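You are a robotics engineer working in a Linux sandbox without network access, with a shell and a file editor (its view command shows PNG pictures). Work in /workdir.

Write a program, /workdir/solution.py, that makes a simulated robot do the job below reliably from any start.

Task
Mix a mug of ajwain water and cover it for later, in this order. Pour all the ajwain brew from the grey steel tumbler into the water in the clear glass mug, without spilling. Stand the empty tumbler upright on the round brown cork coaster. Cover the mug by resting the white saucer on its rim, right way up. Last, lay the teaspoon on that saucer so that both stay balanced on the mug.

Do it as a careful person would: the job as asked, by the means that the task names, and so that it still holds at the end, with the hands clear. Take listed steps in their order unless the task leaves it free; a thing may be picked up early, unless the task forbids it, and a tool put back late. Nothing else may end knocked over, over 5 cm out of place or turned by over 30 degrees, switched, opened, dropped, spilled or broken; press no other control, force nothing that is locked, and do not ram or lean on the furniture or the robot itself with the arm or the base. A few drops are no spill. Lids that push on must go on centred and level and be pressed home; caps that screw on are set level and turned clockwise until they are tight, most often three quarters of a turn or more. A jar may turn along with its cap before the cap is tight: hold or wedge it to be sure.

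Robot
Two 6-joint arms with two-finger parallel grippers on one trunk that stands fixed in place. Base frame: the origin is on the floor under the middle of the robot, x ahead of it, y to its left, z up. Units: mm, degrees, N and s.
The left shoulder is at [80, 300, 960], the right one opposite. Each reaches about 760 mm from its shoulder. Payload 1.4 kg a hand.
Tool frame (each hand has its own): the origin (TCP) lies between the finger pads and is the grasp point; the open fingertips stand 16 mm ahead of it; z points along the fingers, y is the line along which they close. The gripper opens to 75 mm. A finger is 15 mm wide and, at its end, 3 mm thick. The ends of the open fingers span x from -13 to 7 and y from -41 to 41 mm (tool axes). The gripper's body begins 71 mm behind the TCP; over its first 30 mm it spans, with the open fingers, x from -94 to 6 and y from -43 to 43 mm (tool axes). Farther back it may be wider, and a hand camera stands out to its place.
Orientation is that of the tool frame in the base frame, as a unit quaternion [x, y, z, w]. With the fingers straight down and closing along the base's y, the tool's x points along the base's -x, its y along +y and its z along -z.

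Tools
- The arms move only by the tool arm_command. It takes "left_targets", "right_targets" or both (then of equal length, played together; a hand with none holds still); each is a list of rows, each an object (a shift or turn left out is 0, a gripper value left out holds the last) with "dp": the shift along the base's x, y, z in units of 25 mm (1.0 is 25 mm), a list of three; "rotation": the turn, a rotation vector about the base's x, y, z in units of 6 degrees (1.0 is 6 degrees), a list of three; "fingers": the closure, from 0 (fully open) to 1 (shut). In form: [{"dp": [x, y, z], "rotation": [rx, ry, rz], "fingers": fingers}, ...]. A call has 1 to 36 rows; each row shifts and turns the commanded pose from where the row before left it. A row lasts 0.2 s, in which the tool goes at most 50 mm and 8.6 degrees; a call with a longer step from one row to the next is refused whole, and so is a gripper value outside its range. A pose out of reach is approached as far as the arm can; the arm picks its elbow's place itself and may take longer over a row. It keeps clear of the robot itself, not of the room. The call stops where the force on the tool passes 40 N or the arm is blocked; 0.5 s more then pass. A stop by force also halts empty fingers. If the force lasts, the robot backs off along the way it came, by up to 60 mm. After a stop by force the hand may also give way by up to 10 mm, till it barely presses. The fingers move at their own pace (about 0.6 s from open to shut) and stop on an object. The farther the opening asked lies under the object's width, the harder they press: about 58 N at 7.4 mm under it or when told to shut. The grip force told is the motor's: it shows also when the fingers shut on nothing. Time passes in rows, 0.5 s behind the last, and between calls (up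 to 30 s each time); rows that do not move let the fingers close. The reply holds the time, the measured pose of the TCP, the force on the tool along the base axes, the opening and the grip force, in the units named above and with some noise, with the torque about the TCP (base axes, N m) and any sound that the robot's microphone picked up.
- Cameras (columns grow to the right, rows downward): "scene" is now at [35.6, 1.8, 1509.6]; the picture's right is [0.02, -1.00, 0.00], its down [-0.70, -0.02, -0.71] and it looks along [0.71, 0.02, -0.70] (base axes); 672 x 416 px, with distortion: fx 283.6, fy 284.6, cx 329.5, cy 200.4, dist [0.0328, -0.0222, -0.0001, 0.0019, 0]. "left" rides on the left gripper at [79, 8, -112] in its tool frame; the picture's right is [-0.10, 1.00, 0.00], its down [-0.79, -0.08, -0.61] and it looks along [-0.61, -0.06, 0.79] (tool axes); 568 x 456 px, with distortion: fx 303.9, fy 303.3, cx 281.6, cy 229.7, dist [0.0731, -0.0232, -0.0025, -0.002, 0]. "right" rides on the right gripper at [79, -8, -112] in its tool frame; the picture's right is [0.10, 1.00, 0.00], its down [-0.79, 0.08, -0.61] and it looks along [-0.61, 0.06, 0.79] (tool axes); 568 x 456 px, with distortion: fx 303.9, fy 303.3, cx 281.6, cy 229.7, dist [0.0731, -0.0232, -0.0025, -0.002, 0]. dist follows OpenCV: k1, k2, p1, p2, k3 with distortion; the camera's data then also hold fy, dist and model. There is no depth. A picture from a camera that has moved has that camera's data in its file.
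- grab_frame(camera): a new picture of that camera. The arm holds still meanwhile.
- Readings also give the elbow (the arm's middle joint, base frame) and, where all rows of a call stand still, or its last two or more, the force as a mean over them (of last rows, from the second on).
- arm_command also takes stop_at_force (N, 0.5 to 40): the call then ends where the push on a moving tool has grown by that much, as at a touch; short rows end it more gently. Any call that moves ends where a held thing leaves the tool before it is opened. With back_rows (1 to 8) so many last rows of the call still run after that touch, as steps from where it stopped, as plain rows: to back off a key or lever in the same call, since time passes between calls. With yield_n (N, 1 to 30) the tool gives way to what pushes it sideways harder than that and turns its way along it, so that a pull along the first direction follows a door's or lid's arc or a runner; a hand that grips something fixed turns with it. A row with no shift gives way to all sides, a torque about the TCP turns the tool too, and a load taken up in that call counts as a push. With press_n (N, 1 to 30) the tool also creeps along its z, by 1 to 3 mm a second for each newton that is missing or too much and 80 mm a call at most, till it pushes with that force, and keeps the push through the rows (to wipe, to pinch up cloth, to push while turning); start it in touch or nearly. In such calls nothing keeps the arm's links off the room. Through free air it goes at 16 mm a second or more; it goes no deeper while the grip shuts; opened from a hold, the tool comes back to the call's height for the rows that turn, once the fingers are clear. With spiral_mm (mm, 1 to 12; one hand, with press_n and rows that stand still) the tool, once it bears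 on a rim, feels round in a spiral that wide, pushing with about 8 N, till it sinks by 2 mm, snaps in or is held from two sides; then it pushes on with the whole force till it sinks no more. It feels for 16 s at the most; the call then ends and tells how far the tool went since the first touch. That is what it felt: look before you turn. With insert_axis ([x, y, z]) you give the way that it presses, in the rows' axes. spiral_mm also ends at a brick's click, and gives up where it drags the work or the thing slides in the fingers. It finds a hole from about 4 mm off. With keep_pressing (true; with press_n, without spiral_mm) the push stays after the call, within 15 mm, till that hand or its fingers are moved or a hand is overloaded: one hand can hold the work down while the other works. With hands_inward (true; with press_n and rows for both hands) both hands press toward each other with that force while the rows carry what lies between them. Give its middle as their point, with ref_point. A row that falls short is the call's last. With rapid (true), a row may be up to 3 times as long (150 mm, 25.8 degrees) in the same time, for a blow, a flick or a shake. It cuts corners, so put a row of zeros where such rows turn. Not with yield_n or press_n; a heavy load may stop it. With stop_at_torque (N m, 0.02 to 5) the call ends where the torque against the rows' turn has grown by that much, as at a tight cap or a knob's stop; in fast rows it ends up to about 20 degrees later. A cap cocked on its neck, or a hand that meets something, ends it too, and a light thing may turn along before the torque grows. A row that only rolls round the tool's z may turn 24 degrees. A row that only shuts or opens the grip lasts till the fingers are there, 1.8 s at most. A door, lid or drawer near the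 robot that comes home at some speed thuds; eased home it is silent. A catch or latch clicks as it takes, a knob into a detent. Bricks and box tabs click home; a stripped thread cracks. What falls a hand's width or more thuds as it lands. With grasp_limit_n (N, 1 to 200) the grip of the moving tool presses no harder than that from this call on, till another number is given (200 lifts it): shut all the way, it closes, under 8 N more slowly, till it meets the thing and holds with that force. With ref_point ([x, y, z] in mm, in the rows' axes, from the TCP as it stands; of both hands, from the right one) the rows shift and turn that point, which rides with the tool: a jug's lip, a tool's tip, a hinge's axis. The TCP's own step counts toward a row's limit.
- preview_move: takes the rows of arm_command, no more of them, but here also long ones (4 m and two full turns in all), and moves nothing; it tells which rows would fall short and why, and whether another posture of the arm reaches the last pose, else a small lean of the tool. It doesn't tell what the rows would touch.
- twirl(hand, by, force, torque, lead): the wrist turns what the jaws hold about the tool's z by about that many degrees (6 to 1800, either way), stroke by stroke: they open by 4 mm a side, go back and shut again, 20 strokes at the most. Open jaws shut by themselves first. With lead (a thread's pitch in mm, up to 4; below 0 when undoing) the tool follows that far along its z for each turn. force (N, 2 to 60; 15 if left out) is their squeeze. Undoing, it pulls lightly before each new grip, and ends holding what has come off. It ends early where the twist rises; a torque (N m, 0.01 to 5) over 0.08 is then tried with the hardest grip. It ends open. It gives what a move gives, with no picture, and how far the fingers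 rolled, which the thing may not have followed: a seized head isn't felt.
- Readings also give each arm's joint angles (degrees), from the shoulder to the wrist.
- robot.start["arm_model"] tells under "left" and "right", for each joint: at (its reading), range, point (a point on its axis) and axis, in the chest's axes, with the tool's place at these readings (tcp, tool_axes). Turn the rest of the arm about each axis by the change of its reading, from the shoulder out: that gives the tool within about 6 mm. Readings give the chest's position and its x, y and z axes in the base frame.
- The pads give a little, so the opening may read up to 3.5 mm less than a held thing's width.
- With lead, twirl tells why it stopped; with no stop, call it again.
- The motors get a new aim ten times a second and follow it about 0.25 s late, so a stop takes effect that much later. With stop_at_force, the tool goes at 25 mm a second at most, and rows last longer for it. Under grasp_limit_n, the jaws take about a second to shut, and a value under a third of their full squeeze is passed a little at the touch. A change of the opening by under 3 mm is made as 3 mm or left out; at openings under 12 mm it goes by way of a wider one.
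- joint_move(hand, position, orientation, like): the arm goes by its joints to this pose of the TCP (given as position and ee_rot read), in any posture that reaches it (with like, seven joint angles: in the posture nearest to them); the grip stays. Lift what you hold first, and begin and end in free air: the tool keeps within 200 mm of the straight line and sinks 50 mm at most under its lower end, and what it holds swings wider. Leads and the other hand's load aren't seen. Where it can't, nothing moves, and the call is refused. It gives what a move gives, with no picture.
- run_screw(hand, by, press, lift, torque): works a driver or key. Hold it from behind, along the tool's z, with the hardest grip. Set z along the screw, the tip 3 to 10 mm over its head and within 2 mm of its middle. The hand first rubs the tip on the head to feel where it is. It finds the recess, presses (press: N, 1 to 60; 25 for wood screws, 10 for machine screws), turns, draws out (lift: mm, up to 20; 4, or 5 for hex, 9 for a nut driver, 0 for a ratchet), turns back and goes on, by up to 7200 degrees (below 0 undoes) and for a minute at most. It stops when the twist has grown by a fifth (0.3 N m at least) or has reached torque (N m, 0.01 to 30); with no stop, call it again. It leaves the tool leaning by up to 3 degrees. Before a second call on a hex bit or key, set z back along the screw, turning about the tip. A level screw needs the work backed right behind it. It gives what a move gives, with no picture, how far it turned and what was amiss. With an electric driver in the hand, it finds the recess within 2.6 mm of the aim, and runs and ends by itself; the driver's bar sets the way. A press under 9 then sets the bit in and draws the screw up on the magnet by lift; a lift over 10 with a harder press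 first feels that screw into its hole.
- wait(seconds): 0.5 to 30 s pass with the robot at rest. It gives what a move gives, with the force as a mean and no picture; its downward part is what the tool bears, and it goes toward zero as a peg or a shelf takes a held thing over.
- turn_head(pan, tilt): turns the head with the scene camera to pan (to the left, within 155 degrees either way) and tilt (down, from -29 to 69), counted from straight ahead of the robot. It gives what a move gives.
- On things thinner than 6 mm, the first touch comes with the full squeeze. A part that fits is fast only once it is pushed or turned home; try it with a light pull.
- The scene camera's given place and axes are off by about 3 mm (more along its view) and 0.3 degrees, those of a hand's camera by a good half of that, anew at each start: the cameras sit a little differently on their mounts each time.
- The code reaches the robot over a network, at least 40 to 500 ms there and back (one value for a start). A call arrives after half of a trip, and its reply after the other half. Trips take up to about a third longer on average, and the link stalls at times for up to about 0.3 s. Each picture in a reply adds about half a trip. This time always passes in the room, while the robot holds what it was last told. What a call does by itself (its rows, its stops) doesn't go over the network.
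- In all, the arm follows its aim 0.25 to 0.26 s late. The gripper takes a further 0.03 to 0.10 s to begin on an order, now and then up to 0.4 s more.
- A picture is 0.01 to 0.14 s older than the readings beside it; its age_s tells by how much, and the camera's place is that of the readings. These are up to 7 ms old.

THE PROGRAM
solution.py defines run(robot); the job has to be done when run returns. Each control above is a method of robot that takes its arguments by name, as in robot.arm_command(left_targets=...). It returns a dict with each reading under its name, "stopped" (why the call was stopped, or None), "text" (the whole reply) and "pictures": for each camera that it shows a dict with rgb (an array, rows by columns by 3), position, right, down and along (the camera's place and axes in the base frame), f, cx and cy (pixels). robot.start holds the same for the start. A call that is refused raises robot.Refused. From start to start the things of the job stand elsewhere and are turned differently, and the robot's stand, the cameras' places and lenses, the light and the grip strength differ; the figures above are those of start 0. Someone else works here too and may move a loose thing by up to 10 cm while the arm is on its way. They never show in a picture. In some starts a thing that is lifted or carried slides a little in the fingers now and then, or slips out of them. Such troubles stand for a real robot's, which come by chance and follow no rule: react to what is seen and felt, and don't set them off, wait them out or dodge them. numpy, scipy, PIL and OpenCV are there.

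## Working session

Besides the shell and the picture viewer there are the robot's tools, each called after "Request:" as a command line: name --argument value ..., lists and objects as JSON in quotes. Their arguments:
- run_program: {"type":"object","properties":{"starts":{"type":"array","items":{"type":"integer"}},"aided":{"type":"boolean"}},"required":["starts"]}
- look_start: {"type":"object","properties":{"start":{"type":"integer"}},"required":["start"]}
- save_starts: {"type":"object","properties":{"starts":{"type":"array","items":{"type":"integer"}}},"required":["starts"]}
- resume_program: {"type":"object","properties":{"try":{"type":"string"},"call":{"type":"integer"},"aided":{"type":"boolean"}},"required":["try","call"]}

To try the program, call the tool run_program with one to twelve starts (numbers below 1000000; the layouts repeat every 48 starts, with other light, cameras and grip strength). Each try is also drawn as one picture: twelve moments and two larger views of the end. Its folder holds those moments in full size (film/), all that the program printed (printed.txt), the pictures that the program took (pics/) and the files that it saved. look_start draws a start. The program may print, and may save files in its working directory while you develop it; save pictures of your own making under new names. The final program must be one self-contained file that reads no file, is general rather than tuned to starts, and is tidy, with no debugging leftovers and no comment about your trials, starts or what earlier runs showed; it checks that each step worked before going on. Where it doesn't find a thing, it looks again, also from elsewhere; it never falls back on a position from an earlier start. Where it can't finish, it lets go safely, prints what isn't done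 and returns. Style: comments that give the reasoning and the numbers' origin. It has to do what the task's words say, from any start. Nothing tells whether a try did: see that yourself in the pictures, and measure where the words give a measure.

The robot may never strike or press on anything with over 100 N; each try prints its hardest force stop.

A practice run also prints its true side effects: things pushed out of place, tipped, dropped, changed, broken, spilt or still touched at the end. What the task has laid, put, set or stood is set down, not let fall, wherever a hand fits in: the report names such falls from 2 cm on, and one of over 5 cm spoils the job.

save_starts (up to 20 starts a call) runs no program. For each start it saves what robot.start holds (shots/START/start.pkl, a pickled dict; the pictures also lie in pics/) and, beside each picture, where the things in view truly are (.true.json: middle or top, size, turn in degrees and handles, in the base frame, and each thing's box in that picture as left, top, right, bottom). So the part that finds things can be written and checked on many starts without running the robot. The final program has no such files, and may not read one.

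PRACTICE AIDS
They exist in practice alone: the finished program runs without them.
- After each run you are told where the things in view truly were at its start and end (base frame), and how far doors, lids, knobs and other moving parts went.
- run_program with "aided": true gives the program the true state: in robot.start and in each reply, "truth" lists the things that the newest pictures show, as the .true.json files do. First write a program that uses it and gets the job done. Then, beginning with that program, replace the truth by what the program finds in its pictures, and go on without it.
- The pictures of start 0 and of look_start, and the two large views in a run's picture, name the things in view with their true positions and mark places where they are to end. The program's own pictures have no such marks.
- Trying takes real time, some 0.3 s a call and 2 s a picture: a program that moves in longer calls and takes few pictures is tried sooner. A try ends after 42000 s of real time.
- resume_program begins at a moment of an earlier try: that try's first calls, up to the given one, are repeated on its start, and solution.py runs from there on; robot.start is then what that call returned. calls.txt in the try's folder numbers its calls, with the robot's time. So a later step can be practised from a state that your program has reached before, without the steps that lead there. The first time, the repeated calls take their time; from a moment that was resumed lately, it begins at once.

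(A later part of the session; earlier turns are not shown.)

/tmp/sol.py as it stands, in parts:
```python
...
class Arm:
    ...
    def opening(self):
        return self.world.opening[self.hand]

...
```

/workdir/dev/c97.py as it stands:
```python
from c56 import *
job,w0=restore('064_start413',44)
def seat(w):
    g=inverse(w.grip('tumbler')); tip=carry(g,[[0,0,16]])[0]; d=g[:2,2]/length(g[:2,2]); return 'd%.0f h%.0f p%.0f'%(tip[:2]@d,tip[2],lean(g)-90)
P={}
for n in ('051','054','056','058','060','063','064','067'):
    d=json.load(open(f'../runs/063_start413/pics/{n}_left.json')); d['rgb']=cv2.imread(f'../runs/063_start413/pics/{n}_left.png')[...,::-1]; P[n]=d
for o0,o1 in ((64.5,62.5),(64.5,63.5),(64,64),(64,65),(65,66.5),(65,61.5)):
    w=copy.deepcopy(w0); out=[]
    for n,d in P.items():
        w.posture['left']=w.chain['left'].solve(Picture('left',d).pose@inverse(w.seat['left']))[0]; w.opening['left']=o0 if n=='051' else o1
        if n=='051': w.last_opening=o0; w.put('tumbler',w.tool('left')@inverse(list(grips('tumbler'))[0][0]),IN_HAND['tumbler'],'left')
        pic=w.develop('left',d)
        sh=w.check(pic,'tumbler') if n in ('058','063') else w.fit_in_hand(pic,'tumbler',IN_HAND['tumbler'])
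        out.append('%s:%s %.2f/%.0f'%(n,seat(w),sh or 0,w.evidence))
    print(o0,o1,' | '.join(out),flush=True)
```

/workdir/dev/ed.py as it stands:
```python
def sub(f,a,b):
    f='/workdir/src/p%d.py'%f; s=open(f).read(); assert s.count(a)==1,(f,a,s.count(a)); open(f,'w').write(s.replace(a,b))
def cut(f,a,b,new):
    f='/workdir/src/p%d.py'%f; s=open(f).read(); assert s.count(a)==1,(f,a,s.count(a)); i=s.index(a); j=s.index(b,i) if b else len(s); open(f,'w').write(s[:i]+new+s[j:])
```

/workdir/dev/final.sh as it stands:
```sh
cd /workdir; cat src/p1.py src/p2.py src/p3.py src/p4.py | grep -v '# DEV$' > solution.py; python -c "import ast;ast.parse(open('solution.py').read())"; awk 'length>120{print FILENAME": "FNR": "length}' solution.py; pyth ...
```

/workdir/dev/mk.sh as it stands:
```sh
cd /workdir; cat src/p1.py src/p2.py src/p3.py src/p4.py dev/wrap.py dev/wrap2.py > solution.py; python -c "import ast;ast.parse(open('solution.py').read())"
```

```bash
cd /workdir/dev; python - <<'E'
from ed import sub
sub(2,"""        if share is not None and share <= 0.8:
            # True fits have an evidence of about 16, false ones 7. Only a true one counts against a steady opening.
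""","""        # True fits have an evidence of about 16, false ones 7. Only a true one counts against a steady opening.
        if share is not None and share <= 0.8 and not (steady and share and self.evidence > 10):
""")
E
sh mk.sh; time python c97.py; cat c84.py
```

```text
64.5 62.5 051:d9 h29 p28 1.00/16 | 054:d11 h57 p3 0.81/16 | 056:d10 h57 p2 0.81/18 | 058:d10 h57 p3 0.86/21 | 060:d10 h57 p3 0.84/20 | 063:d10 h57 p3 0.66/9 | 064:d10 h57 p3 0.66/9 | 067:d11 h57 p3 0.71/12
64.5 63.5 051:d9 h29 p28 1.00/16 | 054:d11 h57 p3 0.80/16 | 056:d10 h57 p3 0.87/22 | 058:d10 h57 p3 0.89/24 | 060:d10 h57 p3 0.85/21 | 063:d10 h57 p3 0.68/11 | 064:d10 h57 p3 0.68/11 | 067:d11 h57 p3 0.71/12
64 64 051:d9 h29 p28 0.97/16 | 054:d9 h29 p28 0.00/16 | 056:d10 h56 p-0 0.83/16 | 058:d10 h56 p-0 0.81/20 | 060:d10 h56 p-0 0.81/20 | 063:d10 h56 p0 0.78/18 | 064:d10 h56 p1 0.75/16 | 067:d10 h56 p1 0.78/18
64 65 051:d9 h29 p28 0.97/16 | 054:d12 h57 p-0 0.80/16 | 056:d11 h57 p-0 0.83/20 | 058:d11 h57 p-0 0.79/18 | 060:d11 h57 p-0 0.81/20 | 063:d11 h57 p0 0.78/18 | 064:d11 h57 p1 0.75/16 | 067:d11 h57 p1 0.75/16
65 66.5 051:d9 h29 p28 0.97/18 | 054:d11 h57 p3 0.72/18 | 056:d11 h57 p3 0.79/19 | 058:d11 h57 p3 0.85/24 | 060:d11 h57 p3 0.79/19 | 063:d11 h57 p3 0.70/13 | 064:d11 h57 p3 0.65/10 | 067:d11 h57 p3 0.68/12
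65 61.5 051:d9 h29 p28 0.97/18 | 054:d12 h56 p-0 0.84/18 | 056:d12 h56 p-0 0.84/19 | 058:d11 h56 p-0 0.86/20 | 060:d11 h56 p-0 0.88/21 | 063:d11 h56 p0 0.77/15 | 064:d11 h56 p1 0.74/13 | 067:d11 h56 p1 0.77/15
"""replays the holding periods of the tumbler with the present code; prints seat and share at each check"""
from c56 import *
import sys,re
def seat(w):
    g=inverse(w.grip('tumbler')); tip=carry(g,[[0,0,16]])[0]; d=g[:2,2]/length(g[:2,2]); return 'd%.0f h%.0f p%.0f'%(tip[:2]@d,tip[2],lean(g)-90)
for run in sorted(sum([glob.glob('/workdir/runs/'+a+'*') for a in sys.argv[1:]],[])):
    txt=open(run+'/dev.txt').read(); old={int(m[1]):m[2] for m in re.finditer(r'#(\d+) grip  tum .*? (d-?\d+ h-?\d+ p-?\d+)',txt)}
    if not old: continue
    job,w=restore(os.path.basename(run),min(old)); prev=None; line=''
    for n in sorted(job.snap):
        cam,sn=job.snap[n]; h=sn['holder'].get('tumbler')
        if not h: prev=None; continue
        if prev!=h:
            w.__dict__.update(copy.deepcopy(sn)); line+='\n  '
            w.lost=False; w.last_opening=[r for k,_,r in job.log[:n-2] if isinstance(r,dict) and h+'_grip_width' in r][-1][h+'_grip_width']
        else: w.__dict__.update(copy.deepcopy({k:sn[k] for k in ('posture','opening','load')}))
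        prev=h; pic=w.develop(cam,job.log[n-1][2]['pictures'][cam])
        if n in old:
            t=time.time(); r=w.fit_in_hand(pic,'tumbler',IN_HAND['tumbler']); t=time.time()-t
            a,b=[np.array(re.findall(r'-?\d+',s),float) for s in (seat(w),old[n])]
            line+=' #%d %s%s %s%s |'%(n,'LOST' if not r else '%.0f'%(100*r),'*' if t>.5 else '',seat(w),' (was %s)'%old[n] if abs(a-b).max()>4 else '')
            for k in DRUMS:
                if k!='tumbler': w.check(pic,k)
        else:
            for k in DRUMS: w.check(pic,k)
    print(run[-12:],line,flush=True)
real	0m36.875s
user	1m11.307s
sys	0m0.981s
```

```bash
cd /workdir; sh dev/final.sh; cp solution.py final_v20.py; cp -r src src_v20; grep -n "DEV\|pickle\|open(" solution.py; (cd dev; timeout 400 python sim3.py 2>&1 | tail -8); cmp solution.py final_v20.py && echo same
```

```text
1784 solution.py
Traceback (most recent call last):
  File "/workdir/dev/sim3.py", line 63, in <module>
    for s in eval(sys.argv[2]): go3(s,int(sys.argv[1]))
                  ~~~~~~~~^^^
IndexError: list index out of range
same
```

Request:
run_program --starts '[461,462,419,420,421,422,423,425,426,427,428,429]'

```text
start 461: the program ran to its end; ended at 308 s after 138 calls; force stops 0; side effects: none; picture: runs/066_start461/film.png
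truly, at the start (base frame, mm): steel tumbler middle [459.0, 232.0, 957.0], turned -39.0 degrees; glass mug middle [531.0, -87.0, 955.0], turned -106.0 degrees; coaster middle [650.0, 59.0, 913.0], turned -169.0 degrees; saucer middle [613.0, -296.0, 920.0], turned 64.0 degrees; rim of the glass mug top [535.0, -73.0, 1000.0], turned 62.0 degrees; teaspoon middle [372.0, -217.0, 918.0], turned -100.0 degrees; kitchen scale tare button middle [628.0, 409.0, 929.0], slid to -0.0 (shut 0.0, open 2.0)
truly, at the end (base frame, mm): steel tumbler middle [648.0, 59.0, 963.0], turned -51.0 degrees; glass mug middle [531.0, -87.0, 955.0], turned -106.0 degrees; coaster middle [650.0, 59.0, 913.0], turned -169.0 degrees; saucer middle [535.0, -73.0, 1008.0], turned 83.0 degrees; rim of the glass mug top [535.0, -73.0, 1000.0], turned 62.0 degrees; teaspoon middle [535.0, -73.0, 1023.0], turned -154.0 degrees; kitchen scale tare button middle [628.0, 409.0, 929.0], slid to -0.0 (shut 0.0, open 2.0); top drawer middle [572.0, 590.0, 779.0], slid to 0.0 (shut 0.0, open 475.0)
truly, parts that move: kitchen scale tare button slides from 0 (shut) to 2 (open) mm: -0 at the start, -0 to -0 on the way, -0 at the end; grinder dial turns from 0 (shut) to 144 (open) degrees: 0 at the start, 0 to 0 on the way, 0 at the end; kettle switch turns from 0 (shut) to 14 (open) degrees: 0 at the start, 0 to 0 on the way, 0 at the end; kettle lid turns from 0 (shut) to 82 (open) degrees: -0 at the start, -0 to -0 on the way, -0 at the end; top drawer slides from 0 (shut) to 475 (open) mm: 0 at the start, 0 to 0 on the way, 0 at the end; second drawer slides from 0 (shut) to 475 (open) mm: 0 at the start, 0 to 0 on the way, 0 at the end; narrow unit drawer slides from 0 (shut) to 475 (open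) mm: 0 at the start, 0 to 0 on the way, 0 at the end; right counter cupboard door turns from 0 (shut) to 108 (open) degrees: 0 at the start, 0 to 0 on the way, 0 at the end
Done.

start 462: the program ran to its end; ended at 531 s after 184 calls; force stops 0; side effects: none; picture: runs/066_start462/film.png
truly, at the start (base frame, mm): steel tumbler middle [463.0, 68.0, 957.0], turned -178.0 degrees; glass mug middle [632.0, 90.0, 955.0], turned 54.0 degrees; coaster middle [761.0, 57.0, 913.0], turned -86.0 degrees; saucer middle [650.0, -198.0, 920.0], turned 116.0 degrees; rim of the glass mug top [623.0, 78.0, 1000.0], turned -138.0 degrees; teaspoon middle [438.0, -63.0, 918.0], turned -125.0 degrees; kitchen scale tare button middle [628.0, 459.0, 929.0], slid to -0.0 (shut 0.0, open 2.0)
truly, at the end (base frame, mm): steel tumbler middle [754.0, 61.0, 963.0], turned -179.0 degrees; glass mug middle [632.0, 90.0, 955.0], turned 54.0 degrees; coaster middle [761.0, 57.0, 913.0], turned -87.0 degrees; saucer middle [623.0, 76.0, 1008.0], turned 139.0 degrees; rim of the glass mug top [623.0, 78.0, 1000.0], turned -138.0 degrees; teaspoon middle [624.0, 82.0, 1022.0], turned -146.0 degrees; kitchen scale tare button middle [628.0, 459.0, 929.0], slid to -0.0 (shut 0.0, open 2.0)
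truly, parts that move: kitchen scale tare button slides from 0 (shut) to 2 (open) mm: -0 at the start, -0 to -0 on the way, -0 at the end; top drawer slides from 0 (shut) to 475 (open) mm: 0 at the start, 0 to 0 on the way, 0 at the end; grinder dial turns from 0 (shut) to 144 (open) degrees: 0 at the start, 0 to 0 on the way, 0 at the end; kettle switch turns from 0 (shut) to 14 (open) degrees: 0 at the start, 0 to 0 on the way, 0 at the end; kettle lid turns from 0 (shut) to 82 (open) degrees: -0 at the start, -0 to -0 on the way, -0 at the end; narrow unit drawer slides from 0 (shut) to 475 (open) mm: 0 at the start, 0 to 0 on the way, 0 at the end; left counter cupboard door turns from 0 (shut) to 108 (open) degrees: 0 at the start, 0 to 0 on the way, 0 at the end
Done.

start 419: the program ran to its end; ended at 357 s after 162 calls; force stops 0; side effects: none; picture: runs/066_start419/film.png
truly, at the start (base frame, mm): steel tumbler middle [471.0, 94.0, 957.0], turned -27.0 degrees; glass mug middle [701.0, 37.0, 955.0], turned -1.0 degrees; coaster middle [644.0, 289.0, 913.0], turned 118.0 degrees; saucer middle [675.0, -177.0, 920.0], turned 87.0 degrees; rim of the glass mug top [686.0, 37.0, 1000.0], turned 167.0 degrees; teaspoon middle [423.0, -104.0, 918.0], turned -64.0 degrees; kitchen scale tare button middle [628.0, 509.0, 929.0], slid to -0.0 (shut 0.0, open 2.0); narrow unit drawer middle [574.0, -610.0, 781.0], slid to 0.0 (shut 0.0, open 475.0)
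truly, at the end (base frame, mm): steel tumbler middle [643.0, 291.0, 963.0], turned -41.0 degrees; glass mug middle [701.0, 37.0, 955.0], turned -1.0 degrees; coaster middle [644.0, 289.0, 913.0], turned 117.0 degrees; saucer middle [686.0, 38.0, 1008.0], turned 101.0 degrees; rim of the glass mug top [686.0, 37.0, 1000.0], turned 167.0 degrees; teaspoon middle [668.0, 43.0, 1020.0], turned -25.0 degrees; kitchen scale tare button middle [628.0, 509.0, 929.0], slid to -0.0 (shut 0.0, open 2.0)
truly, parts that move: kitchen scale tare button slides from 0 (shut) to 2 (open) mm: -0 at the start, -0 to -0 on the way, -0 at the end; narrow unit drawer slides from 0 (shut) to 475 (open) mm: 0 at the start, 0 to 0 on the way, 0 at the end; grinder dial turns from 0 (shut) to 144 (open) degrees: 0 at the start, 0 to 0 on the way, 0 at the end; kettle switch turns from 0 (shut) to 14 (open) degrees: 0 at the start, 0 to 0 on the way, 0 at the end; kettle lid turns from 0 (shut) to 82 (open) degrees: -0 at the start, -0 to -0 on the way, -0 at the end; top drawer slides from 0 (shut) to 475 (open) mm: 0 at the start, 0 to 0 on the way, 0 at the end; timer dial turns from 0 (shut) to 355 (open) degrees: 0 at the start, 0 to 0 on the way, 0 at the end; induction plate heat dial turns from 210 (shut) to 0 (open) degrees: 210 at the start, 210 to 210 on the way, 210 at the end
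Done.

start 420: the program ran to its end; ended at 332 s after 140 calls; force stops 0; side effects: none; picture: runs/066_start420/film.png
truly, at the start (base frame, mm): steel tumbler middle [456.0, 236.0, 957.0], turned -174.0 degrees; glass mug middle [634.0, -38.0, 955.0], turned -3.0 degrees; coaster middle [662.0, 72.0, 913.0], turned 86.0 degrees; saucer middle [690.0, -256.0, 920.0], turned -75.0 degrees; rim of the glass mug top [619.0, -37.0, 1000.0], turned 165.0 degrees; teaspoon middle [404.0, -108.0, 918.0], turned 175.0 degrees; kitchen scale tare button middle [628.0, 409.0, 929.0], slid to -0.0 (shut 0.0, open 2.0)
truly, at the end (base frame, mm): steel tumbler middle [662.0, 72.0, 963.0], turned 130.0 degrees; glass mug middle [635.0, -38.0, 955.0], turned -5.0 degrees; coaster middle [662.0, 72.0, 913.0], turned 86.0 degrees; saucer middle [619.0, -37.0, 1008.0], turned -56.0 degrees; rim of the glass mug top [620.0, -37.0, 1000.0], turned 163.0 degrees; teaspoon middle [616.0, -40.0, 1023.0], turned -155.0 degrees; kitchen scale tare button middle [628.0, 409.0, 929.0], slid to -0.0 (shut 0.0, open 2.0)
truly, parts that move: kitchen scale tare button slides from 0 (shut) to 2 (open) mm: -0 at the start, -0 to -0 on the way, -0 at the end; grinder dial turns from 0 (shut) to 144 (open) degrees: 0 at the start, 0 to 0 on the way, 0 at the end; kettle switch turns from 0 (shut) to 14 (open) degrees: 0 at the start, 0 to 0 on the way, 0 at the end; kettle lid turns from 0 (shut) to 82 (open) degrees: -0 at the start, -0 to -0 on the way, -0 at the end; top drawer slides from 0 (shut) to 475 (open) mm: 0 at the start, 0 to 0 on the way, 0 at the end; second drawer slides from 0 (shut) to 475 (open) mm: 0 at the start, 0 to 0 on the way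, 0 at the end
Done.

start 421: the program ran to its end; ended at 398 s after 173 calls; force stops 0; side effects: none; picture: runs/066_start421/film.png
truly, at the start (base frame, mm): steel tumbler middle [405.0, 159.0, 957.0], turned 79.0 degrees; glass mug middle [601.0, -29.0, 955.0], turned 78.0 degrees; coaster middle [731.0, 37.0, 913.0], turned -100.0 degrees; saucer middle [653.0, -218.0, 920.0], turned 153.0 degrees; rim of the glass mug top [598.0, -44.0, 1000.0], turned -114.0 degrees; teaspoon middle [413.0, -61.0, 918.0], turned 153.0 degrees; kitchen scale tare button middle [628.0, 409.0, 929.0], slid to -0.0 (shut 0.0, open 2.0)
truly, at the end (base frame, mm): steel tumbler middle [731.0, 41.0, 963.0], turned 52.0 degrees; glass mug middle [601.0, -30.0, 955.0], turned 78.0 degrees; coaster middle [731.0, 37.0, 913.0], turned -100.0 degrees; saucer middle [597.0, -44.0, 1008.0], turned 173.0 degrees; rim of the glass mug top [598.0, -44.0, 1000.0], turned -114.0 degrees; teaspoon middle [600.0, -41.0, 1022.0], turned -155.0 degrees; kitchen scale tare button middle [628.0, 409.0, 929.0], slid to -0.0 (shut 0.0, open 2.0)
truly, parts that move: kitchen scale tare button slides from 0 (shut) to 2 (open) mm: -0 at the start, -0 to -0 on the way, -0 at the end; grinder dial turns from 0 (shut) to 144 (open) degrees: 0 at the start, 0 to 0 on the way, 0 at the end; top drawer slides from 0 (shut) to 475 (open) mm: 0 at the start, 0 to 0 on the way, 0 at the end; kettle switch turns from 0 (shut) to 14 (open) degrees: 0 at the start, 0 to 0 on the way, 0 at the end; kettle lid turns from 0 (shut) to 82 (open) degrees: -0 at the start, -0 to -0 on the way, -0 at the end; left counter cupboard door turns from 0 (shut) to 108 (open) degrees: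 0 at the start, 0 to 0 on the way, 0 at the end; second drawer slides from 0 (shut) to 475 (open) mm: 0 at the start, 0 to 0 on the way, 0 at the end; narrow unit drawer slides from 0 (shut) to 475 (open) mm: 0 at the start, 0 to 0 on the way, 0 at the end
Done.

start 422: the program ran to its end; ended at 335 s after 156 calls; force stops 0; side effects: none; picture: runs/066_start422/film.png
truly, at the start (base frame, mm): steel tumbler middle [479.0, 232.0, 957.0], turned 77.0 degrees; glass mug middle [582.0, -82.0, 955.0], turned 76.0 degrees; coaster middle [671.0, 174.0, 913.0], turned 166.0 degrees; saucer middle [584.0, -331.0, 920.0], turned -75.0 degrees; rim of the glass mug top [578.0, -97.0, 1000.0], turned -116.0 degrees; teaspoon middle [425.0, -255.0, 918.0], turned 116.0 degrees; kitchen scale tare button middle [628.0, 409.0, 929.0], slid to -0.0 (shut 0.0, open 2.0)
truly, at the end (base frame, mm): steel tumbler middle [670.0, 176.0, 963.0], turned 76.0 degrees; glass mug middle [582.0, -83.0, 955.0], turned 76.0 degrees; coaster middle [671.0, 174.0, 913.0], turned 166.0 degrees; saucer middle [577.0, -97.0, 1008.0], turned -76.0 degrees; rim of the glass mug top [578.0, -97.0, 1000.0], turned -116.0 degrees; teaspoon middle [575.0, -100.0, 1023.0], turned -156.0 degrees; kitchen scale tare button middle [628.0, 409.0, 929.0], slid to -0.0 (shut 0.0, open 2.0)
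truly, parts that move: kitchen scale tare button slides from 0 (shut) to 2 (open) mm: -0 at the start, -0 to -0 on the way, -0 at the end; grinder dial turns from 0 (shut) to 144 (open) degrees: 0 at the start, 0 to 0 on the way, 0 at the end; kettle switch turns from 0 (shut) to 14 (open) degrees: 0 at the start, 0 to 0 on the way, 0 at the end; kettle lid turns from 0 (shut) to 82 (open) degrees: -0 at the start, -0 to -0 on the way, -0 at the end; top drawer slides from 0 (shut) to 475 (open) mm: 0 at the start, 0 to 0 on the way, 0 at the end; narrow unit drawer slides from 0 (shut) to 475 (open) mm: 0 at the start, 0 to 0 on the way, 0 at the end; right counter cupboard door turns from 0 (shut) to 108 (open) degrees: 0 at the start, 0 to 0 on the way, 0 at the end
Trouble: the teaspoon slipped out of the fingers.
Done.

start 423: the program ran to its end; ended at 301 s after 141 calls; force stops 0; side effects: none; picture: runs/066_start423/film.png
truly, at the start (base frame, mm): steel tumbler middle [484.0, 248.0, 957.0], turned 49.0 degrees; glass mug middle [557.0, -36.0, 955.0], turned -44.0 degrees; coaster middle [552.0, 106.0, 913.0], turned 76.0 degrees; saucer middle [655.0, -277.0, 920.0], turned 159.0 degrees; rim of the glass mug top [546.0, -26.0, 1000.0], turned 124.0 degrees; teaspoon middle [392.0, -136.0, 918.0], turned -117.0 degrees; kitchen scale tare button middle [628.0, 409.0, 929.0], slid to -0.0 (shut 0.0, open 2.0)
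truly, at the end (base frame, mm): steel tumbler middle [555.0, 106.0, 963.0], turned 36.0 degrees; glass mug middle [557.0, -37.0, 955.0], turned -44.0 degrees; coaster middle [552.0, 106.0, 913.0], turned 76.0 degrees; saucer middle [543.0, -26.0, 1008.0], turned -174.0 degrees; rim of the glass mug top [546.0, -26.0, 1000.0], turned 124.0 degrees; teaspoon middle [543.0, -25.0, 1023.0], turned -151.0 degrees; kitchen scale tare button middle [628.0, 409.0, 929.0], slid to -0.0 (shut 0.0, open 2.0)
truly, parts that move: kitchen scale tare button slides from 0 (shut) to 2 (open) mm: -0 at the start, -0 to -0 on the way, -0 at the end; grinder dial turns from 0 (shut) to 144 (open) degrees: 0 at the start, 0 to 0 on the way, 0 at the end; kettle switch turns from 0 (shut) to 14 (open) degrees: 0 at the start, 0 to 0 on the way, 0 at the end; top drawer slides from 0 (shut) to 475 (open) mm: 0 at the start, 0 to 0 on the way, 0 at the end; kettle lid turns from 0 (shut) to 82 (open) degrees: -0 at the start, -0 to -0 on the way, -0 at the end; right counter cupboard door turns from 0 (shut) to 108 (open) degrees: 0 at the start, 0 to 0 on the way, 0 at the end
Done.

start 425: the program ran to its end; ended at 367 s after 149 calls; force stops 0; side effects: none; picture: runs/066_start425/film.png
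truly, at the start (base frame, mm): steel tumbler middle [511.0, 168.0, 957.0], turned 94.0 degrees; glass mug middle [620.0, -46.0, 955.0], turned 18.0 degrees; coaster middle [665.0, 132.0, 913.0], turned -15.0 degrees; saucer middle [667.0, -255.0, 920.0], turned 45.0 degrees; rim of the glass mug top [606.0, -51.0, 1000.0], turned -174.0 degrees; teaspoon middle [384.0, -143.0, 918.0], turned 69.0 degrees; kitchen scale tare button middle [628.0, 359.0, 929.0], slid to -0.0 (shut 0.0, open 2.0); kitchen scale middle [710.0, 420.0, 919.0], turned -86.0 degrees; top drawer middle [572.0, 540.0, 779.0], slid to 0.0 (shut 0.0, open 475.0)
truly, at the end (base frame, mm): steel tumbler middle [666.0, 132.0, 963.0], turned 92.0 degrees; glass mug middle [620.0, -47.0, 955.0], turned 18.0 degrees; coaster middle [665.0, 132.0, 913.0], turned -15.0 degrees; saucer middle [603.0, -50.0, 1008.0], turned 67.0 degrees; rim of the glass mug top [606.0, -51.0, 1000.0], turned -174.0 degrees; teaspoon middle [592.0, -55.0, 1022.0], turned 23.0 degrees; kitchen scale tare button middle [628.0, 359.0, 929.0], slid to -0.0 (shut 0.0, open 2.0); top drawer middle [572.0, 540.0, 779.0], slid to 0.0 (shut 0.0, open 475.0)
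truly, parts that move: kitchen scale tare button slides from 0 (shut) to 2 (open) mm: -0 at the start, -0 to -0 on the way, -0 at the end; top drawer slides from 0 (shut) to 475 (open) mm: 0 at the start, 0 to 0 on the way, 0 at the end; grinder dial turns from 0 (shut) to 144 (open) degrees: 0 at the start, 0 to 0 on the way, 0 at the end; kettle switch turns from 0 (shut) to 14 (open) degrees: 0 at the start, 0 to 0 on the way, 0 at the end; kettle lid turns from 0 (shut) to 82 (open) degrees: -0 at the start, -0 to -0 on the way, -0 at the end
Done.

start 426: the program ran to its end; ended at 354 s after 147 calls; force stops 0; side effects: none; picture: runs/066_start426/film.png
truly, at the start (base frame, mm): steel tumbler middle [374.0, 169.0, 957.0], turned 132.0 degrees; glass mug middle [544.0, 19.0, 955.0], turned 57.0 degrees; coaster middle [649.0, 234.0, 913.0], turned 178.0 degrees; saucer middle [634.0, -218.0, 920.0], turned -2.0 degrees; rim of the glass mug top [536.0, 6.0, 1000.0], turned -135.0 degrees; teaspoon middle [400.0, 17.0, 918.0], turned 37.0 degrees; kitchen scale tare button middle [628.0, 459.0, 929.0], slid to -0.0 (shut 0.0, open 2.0)
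truly, at the end (base frame, mm): steel tumbler middle [652.0, 235.0, 963.0], turned 146.0 degrees; glass mug middle [544.0, 19.0, 955.0], turned 57.0 degrees; coaster middle [649.0, 234.0, 913.0], turned 178.0 degrees; saucer middle [536.0, 6.0, 1008.0], turned 22.0 degrees; rim of the glass mug top [536.0, 6.0, 1000.0], turned -135.0 degrees; teaspoon middle [525.0, 13.0, 1021.0], turned -30.0 degrees; kitchen scale tare button middle [628.0, 459.0, 929.0], slid to -0.0 (shut 0.0, open 2.0)
truly, parts that move: kitchen scale tare button slides from 0 (shut) to 2 (open) mm: -0 at the start, -0 to -0 on the way, -0 at the end; grinder dial turns from 0 (shut) to 144 (open) degrees: 0 at the start, 0 to 0 on the way, 0 at the end; kettle switch turns from 0 (shut) to 14 (open) degrees: 0 at the start, 0 to 0 on the way, 0 at the end; kettle lid turns from 0 (shut) to 82 (open) degrees: -0 at the start, -0 to -0 on the way, -0 at the end; left counter cupboard door turns from 0 (shut) to 108 (open) degrees: 0 at the start, 0 to 0 on the way, 0 at the end; top drawer slides from 0 (shut) to 475 (open) mm: 0 at the start, 0 to 0 on the way, 0 at the end
Done.

start 427: the program ran to its end; ended at 315 s after 141 calls; force stops 0; side effects: none; picture: runs/066_start427/film.png
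truly, at the start (base frame, mm): steel tumbler middle [446.0, 204.0, 957.0], turned -174.0 degrees; glass mug middle [458.0, -32.0, 955.0], turned -102.0 degrees; coaster middle [595.0, 66.0, 913.0], turned 82.0 degrees; saucer middle [670.0, -218.0, 920.0], turned 45.0 degrees; rim of the glass mug top [461.0, -17.0, 1000.0], turned 66.0 degrees; teaspoon middle [405.0, -174.0, 918.0], turned -142.0 degrees; kitchen scale tare button middle [628.0, 409.0, 929.0], slid to -0.0 (shut 0.0, open 2.0); top drawer middle [572.0, 590.0, 779.0], slid to 0.0 (shut 0.0, open 475.0)
truly, at the end (base frame, mm): steel tumbler middle [598.0, 62.0, 963.0], turned 161.0 degrees; glass mug middle [458.0, -32.0, 955.0], turned -102.0 degrees; coaster middle [595.0, 66.0, 913.0], turned 82.0 degrees; saucer middle [464.0, -16.0, 1008.0], turned 71.0 degrees; rim of the glass mug top [461.0, -17.0, 1000.0], turned 66.0 degrees; teaspoon middle [460.0, -17.0, 1023.0], turned -145.0 degrees; kitchen scale tare button middle [628.0, 409.0, 929.0], slid to -0.0 (shut 0.0, open 2.0)
truly, parts that move: kitchen scale tare button slides from 0 (shut) to 2 (open) mm: -0 at the start, -0 to -0 on the way, -0 at the end; top drawer slides from 0 (shut) to 475 (open) mm: 0 at the start, 0 to 0 on the way, 0 at the end; grinder dial turns from 0 (shut) to 144 (open) degrees: 0 at the start, 0 to 0 on the way, 0 at the end; kettle switch turns from 0 (shut) to 14 (open) degrees: 0 at the start, 0 to 0 on the way, 0 at the end; kettle lid turns from 0 (shut) to 82 (open) degrees: -0 at the start, -0 to -0 on the way, -0 at the end; second drawer slides from 0 (shut) to 475 (open) mm: 0 at the start, 0 to 0 on the way, 0 at the end; right counter cupboard door turns from 0 (shut) to 108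 (open) degrees: 0 at the start, 0 to 0 on the way, 0 at the end
Done.

start 428: the program ran to its end; ended at 364 s after 147 calls; force stops 0; side effects: none; picture: runs/066_start428/film.png
truly, at the start (base frame, mm): steel tumbler middle [486.0, 188.0, 957.0], turned 160.0 degrees; glass mug middle [662.0, -143.0, 955.0], turned 15.0 degrees; coaster middle [634.0, 98.0, 913.0], turned 112.0 degrees; saucer middle [529.0, -319.0, 920.0], turned -150.0 degrees; rim of the glass mug top [648.0, -147.0, 1000.0], turned -177.0 degrees; teaspoon middle [468.0, -29.0, 918.0], turned 160.0 degrees; kitchen scale tare button middle [678.0, 409.0, 929.0], slid to -0.0 (shut 0.0, open 2.0); right counter cupboard door middle [424.0, -309.0, 511.0], turned to 0.0 degrees (shut 0.0, open 108.0); top drawer middle [622.0, 590.0, 779.0], slid to 0.0 (shut 0.0, open 475.0); left counter cupboard door middle [424.0, 89.0, 511.0], turned to 0.0 degrees (shut 0.0, open 108.0)
truly, at the end (base frame, mm): steel tumbler middle [636.0, 93.0, 963.0], turned 123.0 degrees; glass mug middle [663.0, -143.0, 955.0], turned 15.0 degrees; coaster middle [634.0, 98.0, 913.0], turned 112.0 degrees; saucer middle [649.0, -147.0, 1008.0], turned -131.0 degrees; rim of the glass mug top [648.0, -147.0, 1000.0], turned -177.0 degrees; teaspoon middle [644.0, -148.0, 1023.0], turned -168.0 degrees
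truly, parts that move: kitchen scale tare button slides from 0 (shut) to 2 (open) mm: -0 at the start, -0 to -0 on the way, -0 at the end; right counter cupboard door turns from 0 (shut) to 108 (open) degrees: 0 at the start, 0 to 0 on the way, 0 at the end; top drawer slides from 0 (shut) to 475 (open) mm: 0 at the start, 0 to 0 on the way, 0 at the end; left counter cupboard door turns from 0 (shut) to 108 (open) degrees: 0 at the start, 0 to 0 on the way, 0 at the end; grinder dial turns from 0 (shut) to 144 (open) degrees: 0 at the start, 0 to 0 on the way, 0 at the end; kettle switch turns from 0 (shut) to 14 (open) degrees: 0 at the start, 0 to 0 on the way, 0 at the end; kettle lid turns from 0 (shut) to 82 (open) degrees: -0 at the start, -0 to -0 on the way, -0 at the end
Done.

start 429: the program ran to its end; ended at 363 s after 150 calls; force stops 0; side effects: none; picture: runs/066_start429/film.png
truly, at the start (base frame, mm): steel tumbler middle [506.0, 202.0, 957.0], turned 17.0 degrees; glass mug middle [574.0, 66.0, 955.0], turned -172.0 degrees; coaster middle [774.0, 170.0, 913.0], turned -56.0 degrees; saucer middle [721.0, -110.0, 920.0], turned -149.0 degrees; rim of the glass mug top [589.0, 68.0, 1000.0], turned -4.0 degrees; teaspoon middle [463.0, -69.0, 918.0], turned 156.0 degrees; left counter cupboard door middle [424.0, 239.0, 511.0], turned to 0.0 degrees (shut 0.0, open 108.0); right counter cupboard door middle [424.0, -159.0, 511.0], turned to 0.0 degrees (shut 0.0, open 108.0); narrow unit drawer middle [624.0, -560.0, 781.0], slid to 0.0 (shut 0.0, open 475.0)
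truly, at the end (base frame, mm): steel tumbler middle [765.0, 170.0, 963.0], turned 13.0 degrees; glass mug middle [574.0, 66.0, 955.0], turned -172.0 degrees; coaster middle [774.0, 170.0, 913.0], turned -56.0 degrees; saucer middle [588.0, 68.0, 1008.0], turned -130.0 degrees; rim of the glass mug top [589.0, 68.0, 1000.0], turned -4.0 degrees; teaspoon middle [590.0, 69.0, 1022.0], turned 156.0 degrees
truly, parts that move: left counter cupboard door turns from 0 (shut) to 108 (open) degrees: 0 at the start, 0 to 0 on the way, 0 at the end; right counter cupboard door turns from 0 (shut) to 108 (open) degrees: 0 at the start, 0 to 0 on the way, 0 at the end; narrow unit drawer slides from 0 (shut) to 475 (open) mm: 0 at the start, 0 to 0 on the way, 0 at the end; grinder dial turns from 0 (shut) to 144 (open) degrees: 0 at the start, 0 to 0 on the way, 0 at the end; kettle switch turns from 0 (shut) to 14 (open) degrees: 0 at the start, 0 to 0 on the way, 0 at the end; kettle lid turns from 0 (shut) to 82 (open) degrees: -0 at the start, -0 to -0 on the way, -0 at the end; induction plate heat dial turns from 210 (shut) to 0 (open) degrees: 210 at the start, 210 to 210 on the way, 210 at the end; kitchen scale tare button slides from 0 (shut) to 2 (open) mm: -0 at the start, -0 to -0 on the way, -0 at the end
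Done.
```

```bash
cd /workdir/dev; cat ends.py; python ends.py 066; cd ..; for d in runs/066_*; do echo "$d: $(cat $d/printed.txt | tr '\n' ' ' | cut -c1-300)"; done
```

```text
"""ends.py run [starts]: crops of the last scene picture round the things"""
import glob,os,sys,cv2,numpy as np
ims=[]
for run in sorted(glob.glob('/workdir/runs/%s_start*'%sys.argv[1])):
    if len(sys.argv)>2 and run.split('start')[-1] not in sys.argv[2:]: continue
    f=sorted(glob.glob(run+'/pics/*scene.png'),key=lambda f:int(os.path.basename(f).split('_')[0]))[-1]
    im=cv2.imread(f); g=cv2.GaussianBlur(im.min(2),(0,0),7)[110:260,240:480]; y,x=np.unravel_index(g.argmax(),g.shape); x+=240;y+=110
    im=(255*(im/255)**.8).astype(np.uint8)[y-40:y+65,max(x-150,0):max(x-150,0)+200]
    im=cv2.resize(im,None,fx=2.3,fy=2.3,interpolation=cv2.INTER_CUBIC); cv2.putText(im,run.split('start')[-1],(5,18),0,.6,(0,255,255),1); ims.append(im)
n=3
while len(ims)%n: ims.append(np.zeros_like(ims[0]))
cv2.imwrite('/workdir/dev/t.png',np.vstack([np.hstack(ims[i:i+n]) for i in range(0,len(ims),n)]))
runs/066_start419: Done. 
runs/066_start420: Done. 
runs/066_start421: Done. 
runs/066_start422: Trouble: the teaspoon slipped out of the fingers. Done. 
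runs/066_start423: Done. 
runs/066_start425: Done. 
runs/066_start426: Done. 
runs/066_start427: Done. 
runs/066_start428: Done. 
runs/066_start429: Done. 
runs/066_start461: Done. 
runs/066_start462: Done. 
```

View /workdir/dev/t.png

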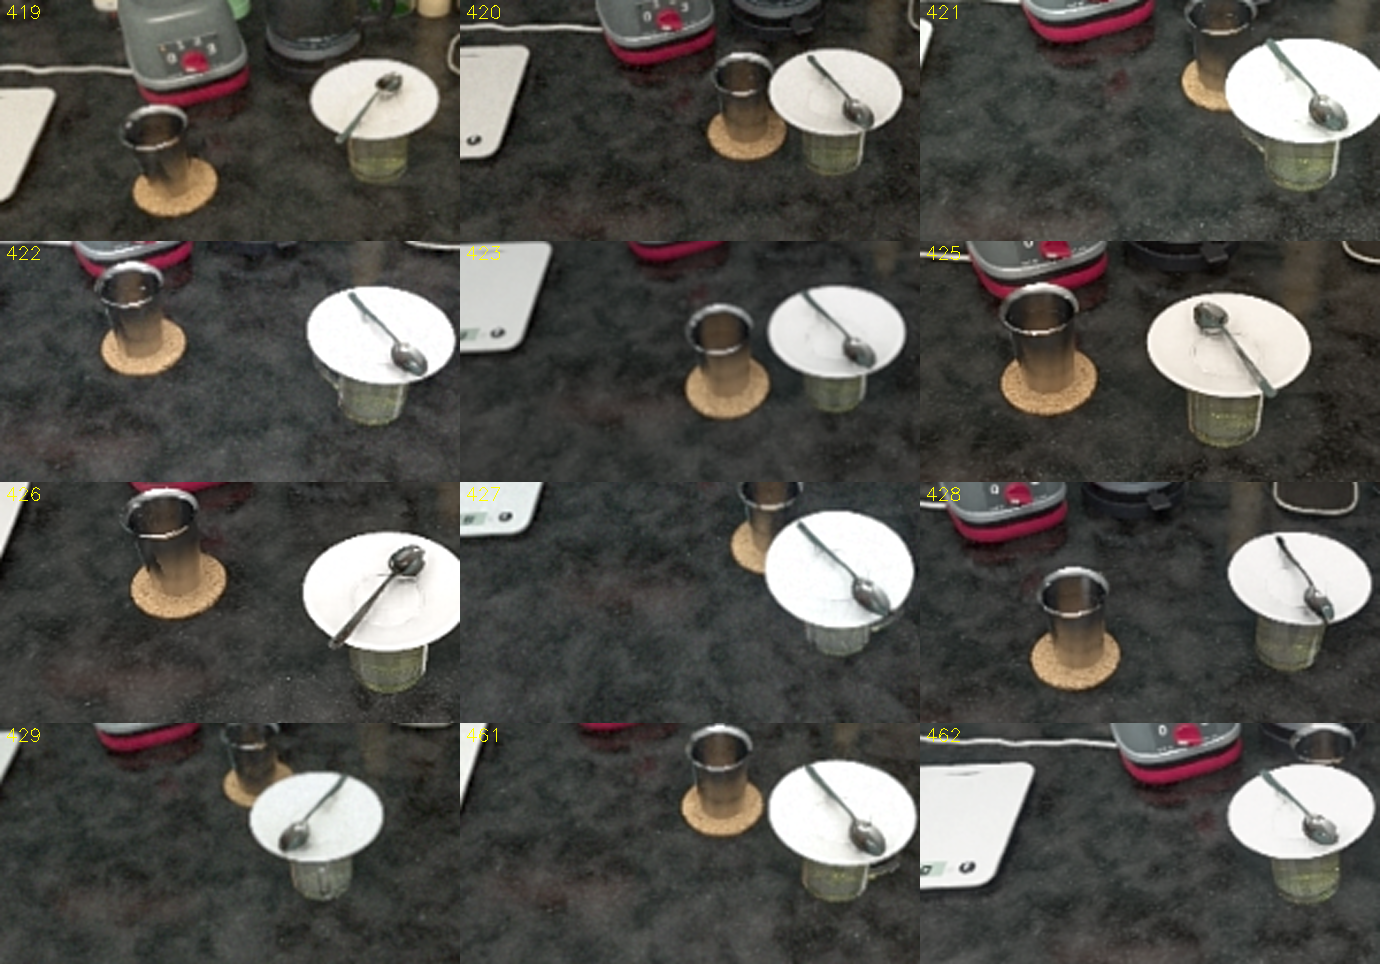

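```bash
cd /workdir; ls runs/066_start427/pics | grep png | tr '\n' ' '; echo; ls runs/066_start429/pics | grep png | tr '\n' ' '; echo; ls runs/066_start427/film; sed -n 40,85p runs/066_start427/calls.txt | cut -c1-150
```

```text
000_left.png 000_right.png 000_scene.png 004_scene.png 008_left.png 011_left.png 014_left.png 016_left.png 019_scene.png 022_right.png 025_right.png 028_right.png 030_right.png 033_scene.png 034_scene.png 035_scene.png 039_scene.png 040_left.png 042_scene.png 043_left.png 049_left.png 052_left.png 053_scene.png 054_left.png 056_left.png 059_left.png 060_left.png 062_left.png 065_left.png 068_left.png 076_left.png 077_left.png 080_left.png 081_scene.png 082_left.png 095_scene.png 096_scene.png 099_scene.png 100_right.png 103_scene.png 104_right.png 115_right.png 117_right.png 118_scene.png 119_right.png 129_scene.png 130_scene.png 133_scene.png 134_right.png 136_scene.png 137_right.png 145_right.png 147_right.png 148_scene.png 149_right.png 159_scene.png 160_scene.png 161_scene.png 162_scene.png 163_scene.png 164_scene.png 
000_left.png 000_right.png 000_scene.png 010_scene.png 012_scene.png 017_left.png 020_left.png 023_left.png 025_left.png 028_scene.png 032_right.png 035_right.png 039_right.png 042_right.png 043_scene.png 047_scene.png 048_scene.png 049_scene.png 053_scene.png 054_left.png 056_scene.png 057_left.png 063_left.png 066_left.png 067_scene.png 068_left.png 070_left.png 073_left.png 074_left.png 077_left.png 080_left.png 082_left.png 091_left.png 092_left.png 096_left.png 097_scene.png 098_left.png 111_scene.png 112_scene.png 115_scene.png 116_right.png 119_scene.png 120_right.png 125_right.png 128_right.png 129_scene.png 130_right.png 141_scene.png 142_scene.png 146_scene.png 147_left.png 149_scene.png 150_left.png 158_left.png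 160_left.png 161_scene.png 162_left.png 172_scene.png 173_scene.png 174_scene.png 175_scene.png 176_scene.png 177_scene.png 
00_0s.png
01_26s.png
02_64s.png
03_83s.png
04_108s.png
05_144s.png
06_199s.png
07_223s.png
08_263s.png
09_288s.png
10_315s.png
11_315s.png
40 107.7 s arm_command
41 107.8 s grab_frame
42 108.1 s grab_frame
43 108.3 s grab_frame
44 109.9 s arm_command
45 110.0 s grab_frame
46 117.1 s arm_command
47 117.1 s grab_frame
48 117.5 s grab_frame
49 122.7 s arm_command
50 122.8 s grab_frame
51 133.4 s arm_command
52 133.4 s grab_frame
53 143.8 s arm_command
54 143.8 s grab_frame
55 145.9 s arm_command
56 149.5 s wait
57 155.1 s arm_command
58 160.7 s arm_command
59 166.3 s arm_command
60 166.3 s grab_frame
61 169.7 s grab_frame
62 177.5 s arm_command
63 177.6 s grab_frame
64 177.8 s grab_frame
65 178.1 s grab_frame
66 179.8 s arm_command
67 183.0 s arm_command
68 185.0 s arm_command
69 186.8 s arm_command
70 188.0 s arm_command
71 190.0 s arm_command
72 192.2 s arm_command
73 194.8 s arm_command
74 199.3 s arm_command
75 203.7 s arm_command
76 203.8 s grab_frame
77 205.0 s grab_frame
78 206.6 s arm_command
79 213.0 s arm_command
80 213.1 s grab_frame
81 213.3 s grab_frame
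82 218.1 s arm_command
83 222.6 s arm_command
84 222.6 s grab_frame
85 222.9 s grab_frame
```

View /workdir/runs/066_start427/film.png

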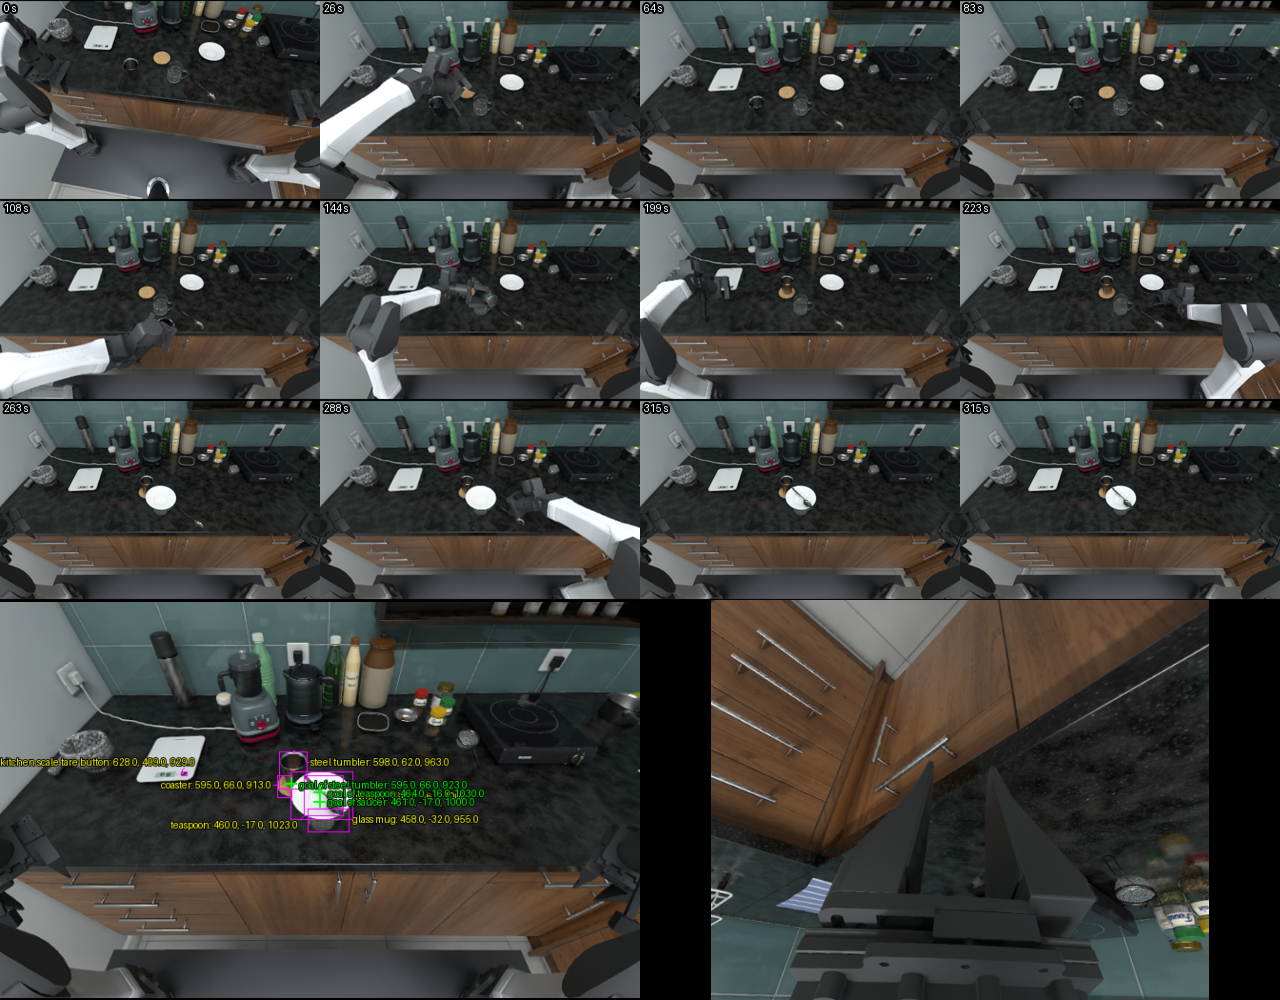

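```bash
cd /workdir; python - <<'E'
import cv2,numpy as np
rows=[]
for s,ns in (('427',('043','062','068','076')),('429',('057','077','082','091'))):
    r=[]
    for n in ns:
        im=cv2.imread(f'runs/066_start{s}/pics/{n}_left.png'); im=(255*(im/255)**.7).astype(np.uint8)
        im=cv2.resize(im,None,fx=.8,fy=.8); cv2.putText(im,s+' '+n,(5,18),0,.6,(0,255,255),1); r.append(im)
    rows.append(np.hstack(r))
cv2.imwrite('dev/t2.png',np.vstack(rows))
E
```

```text
(no output)
```

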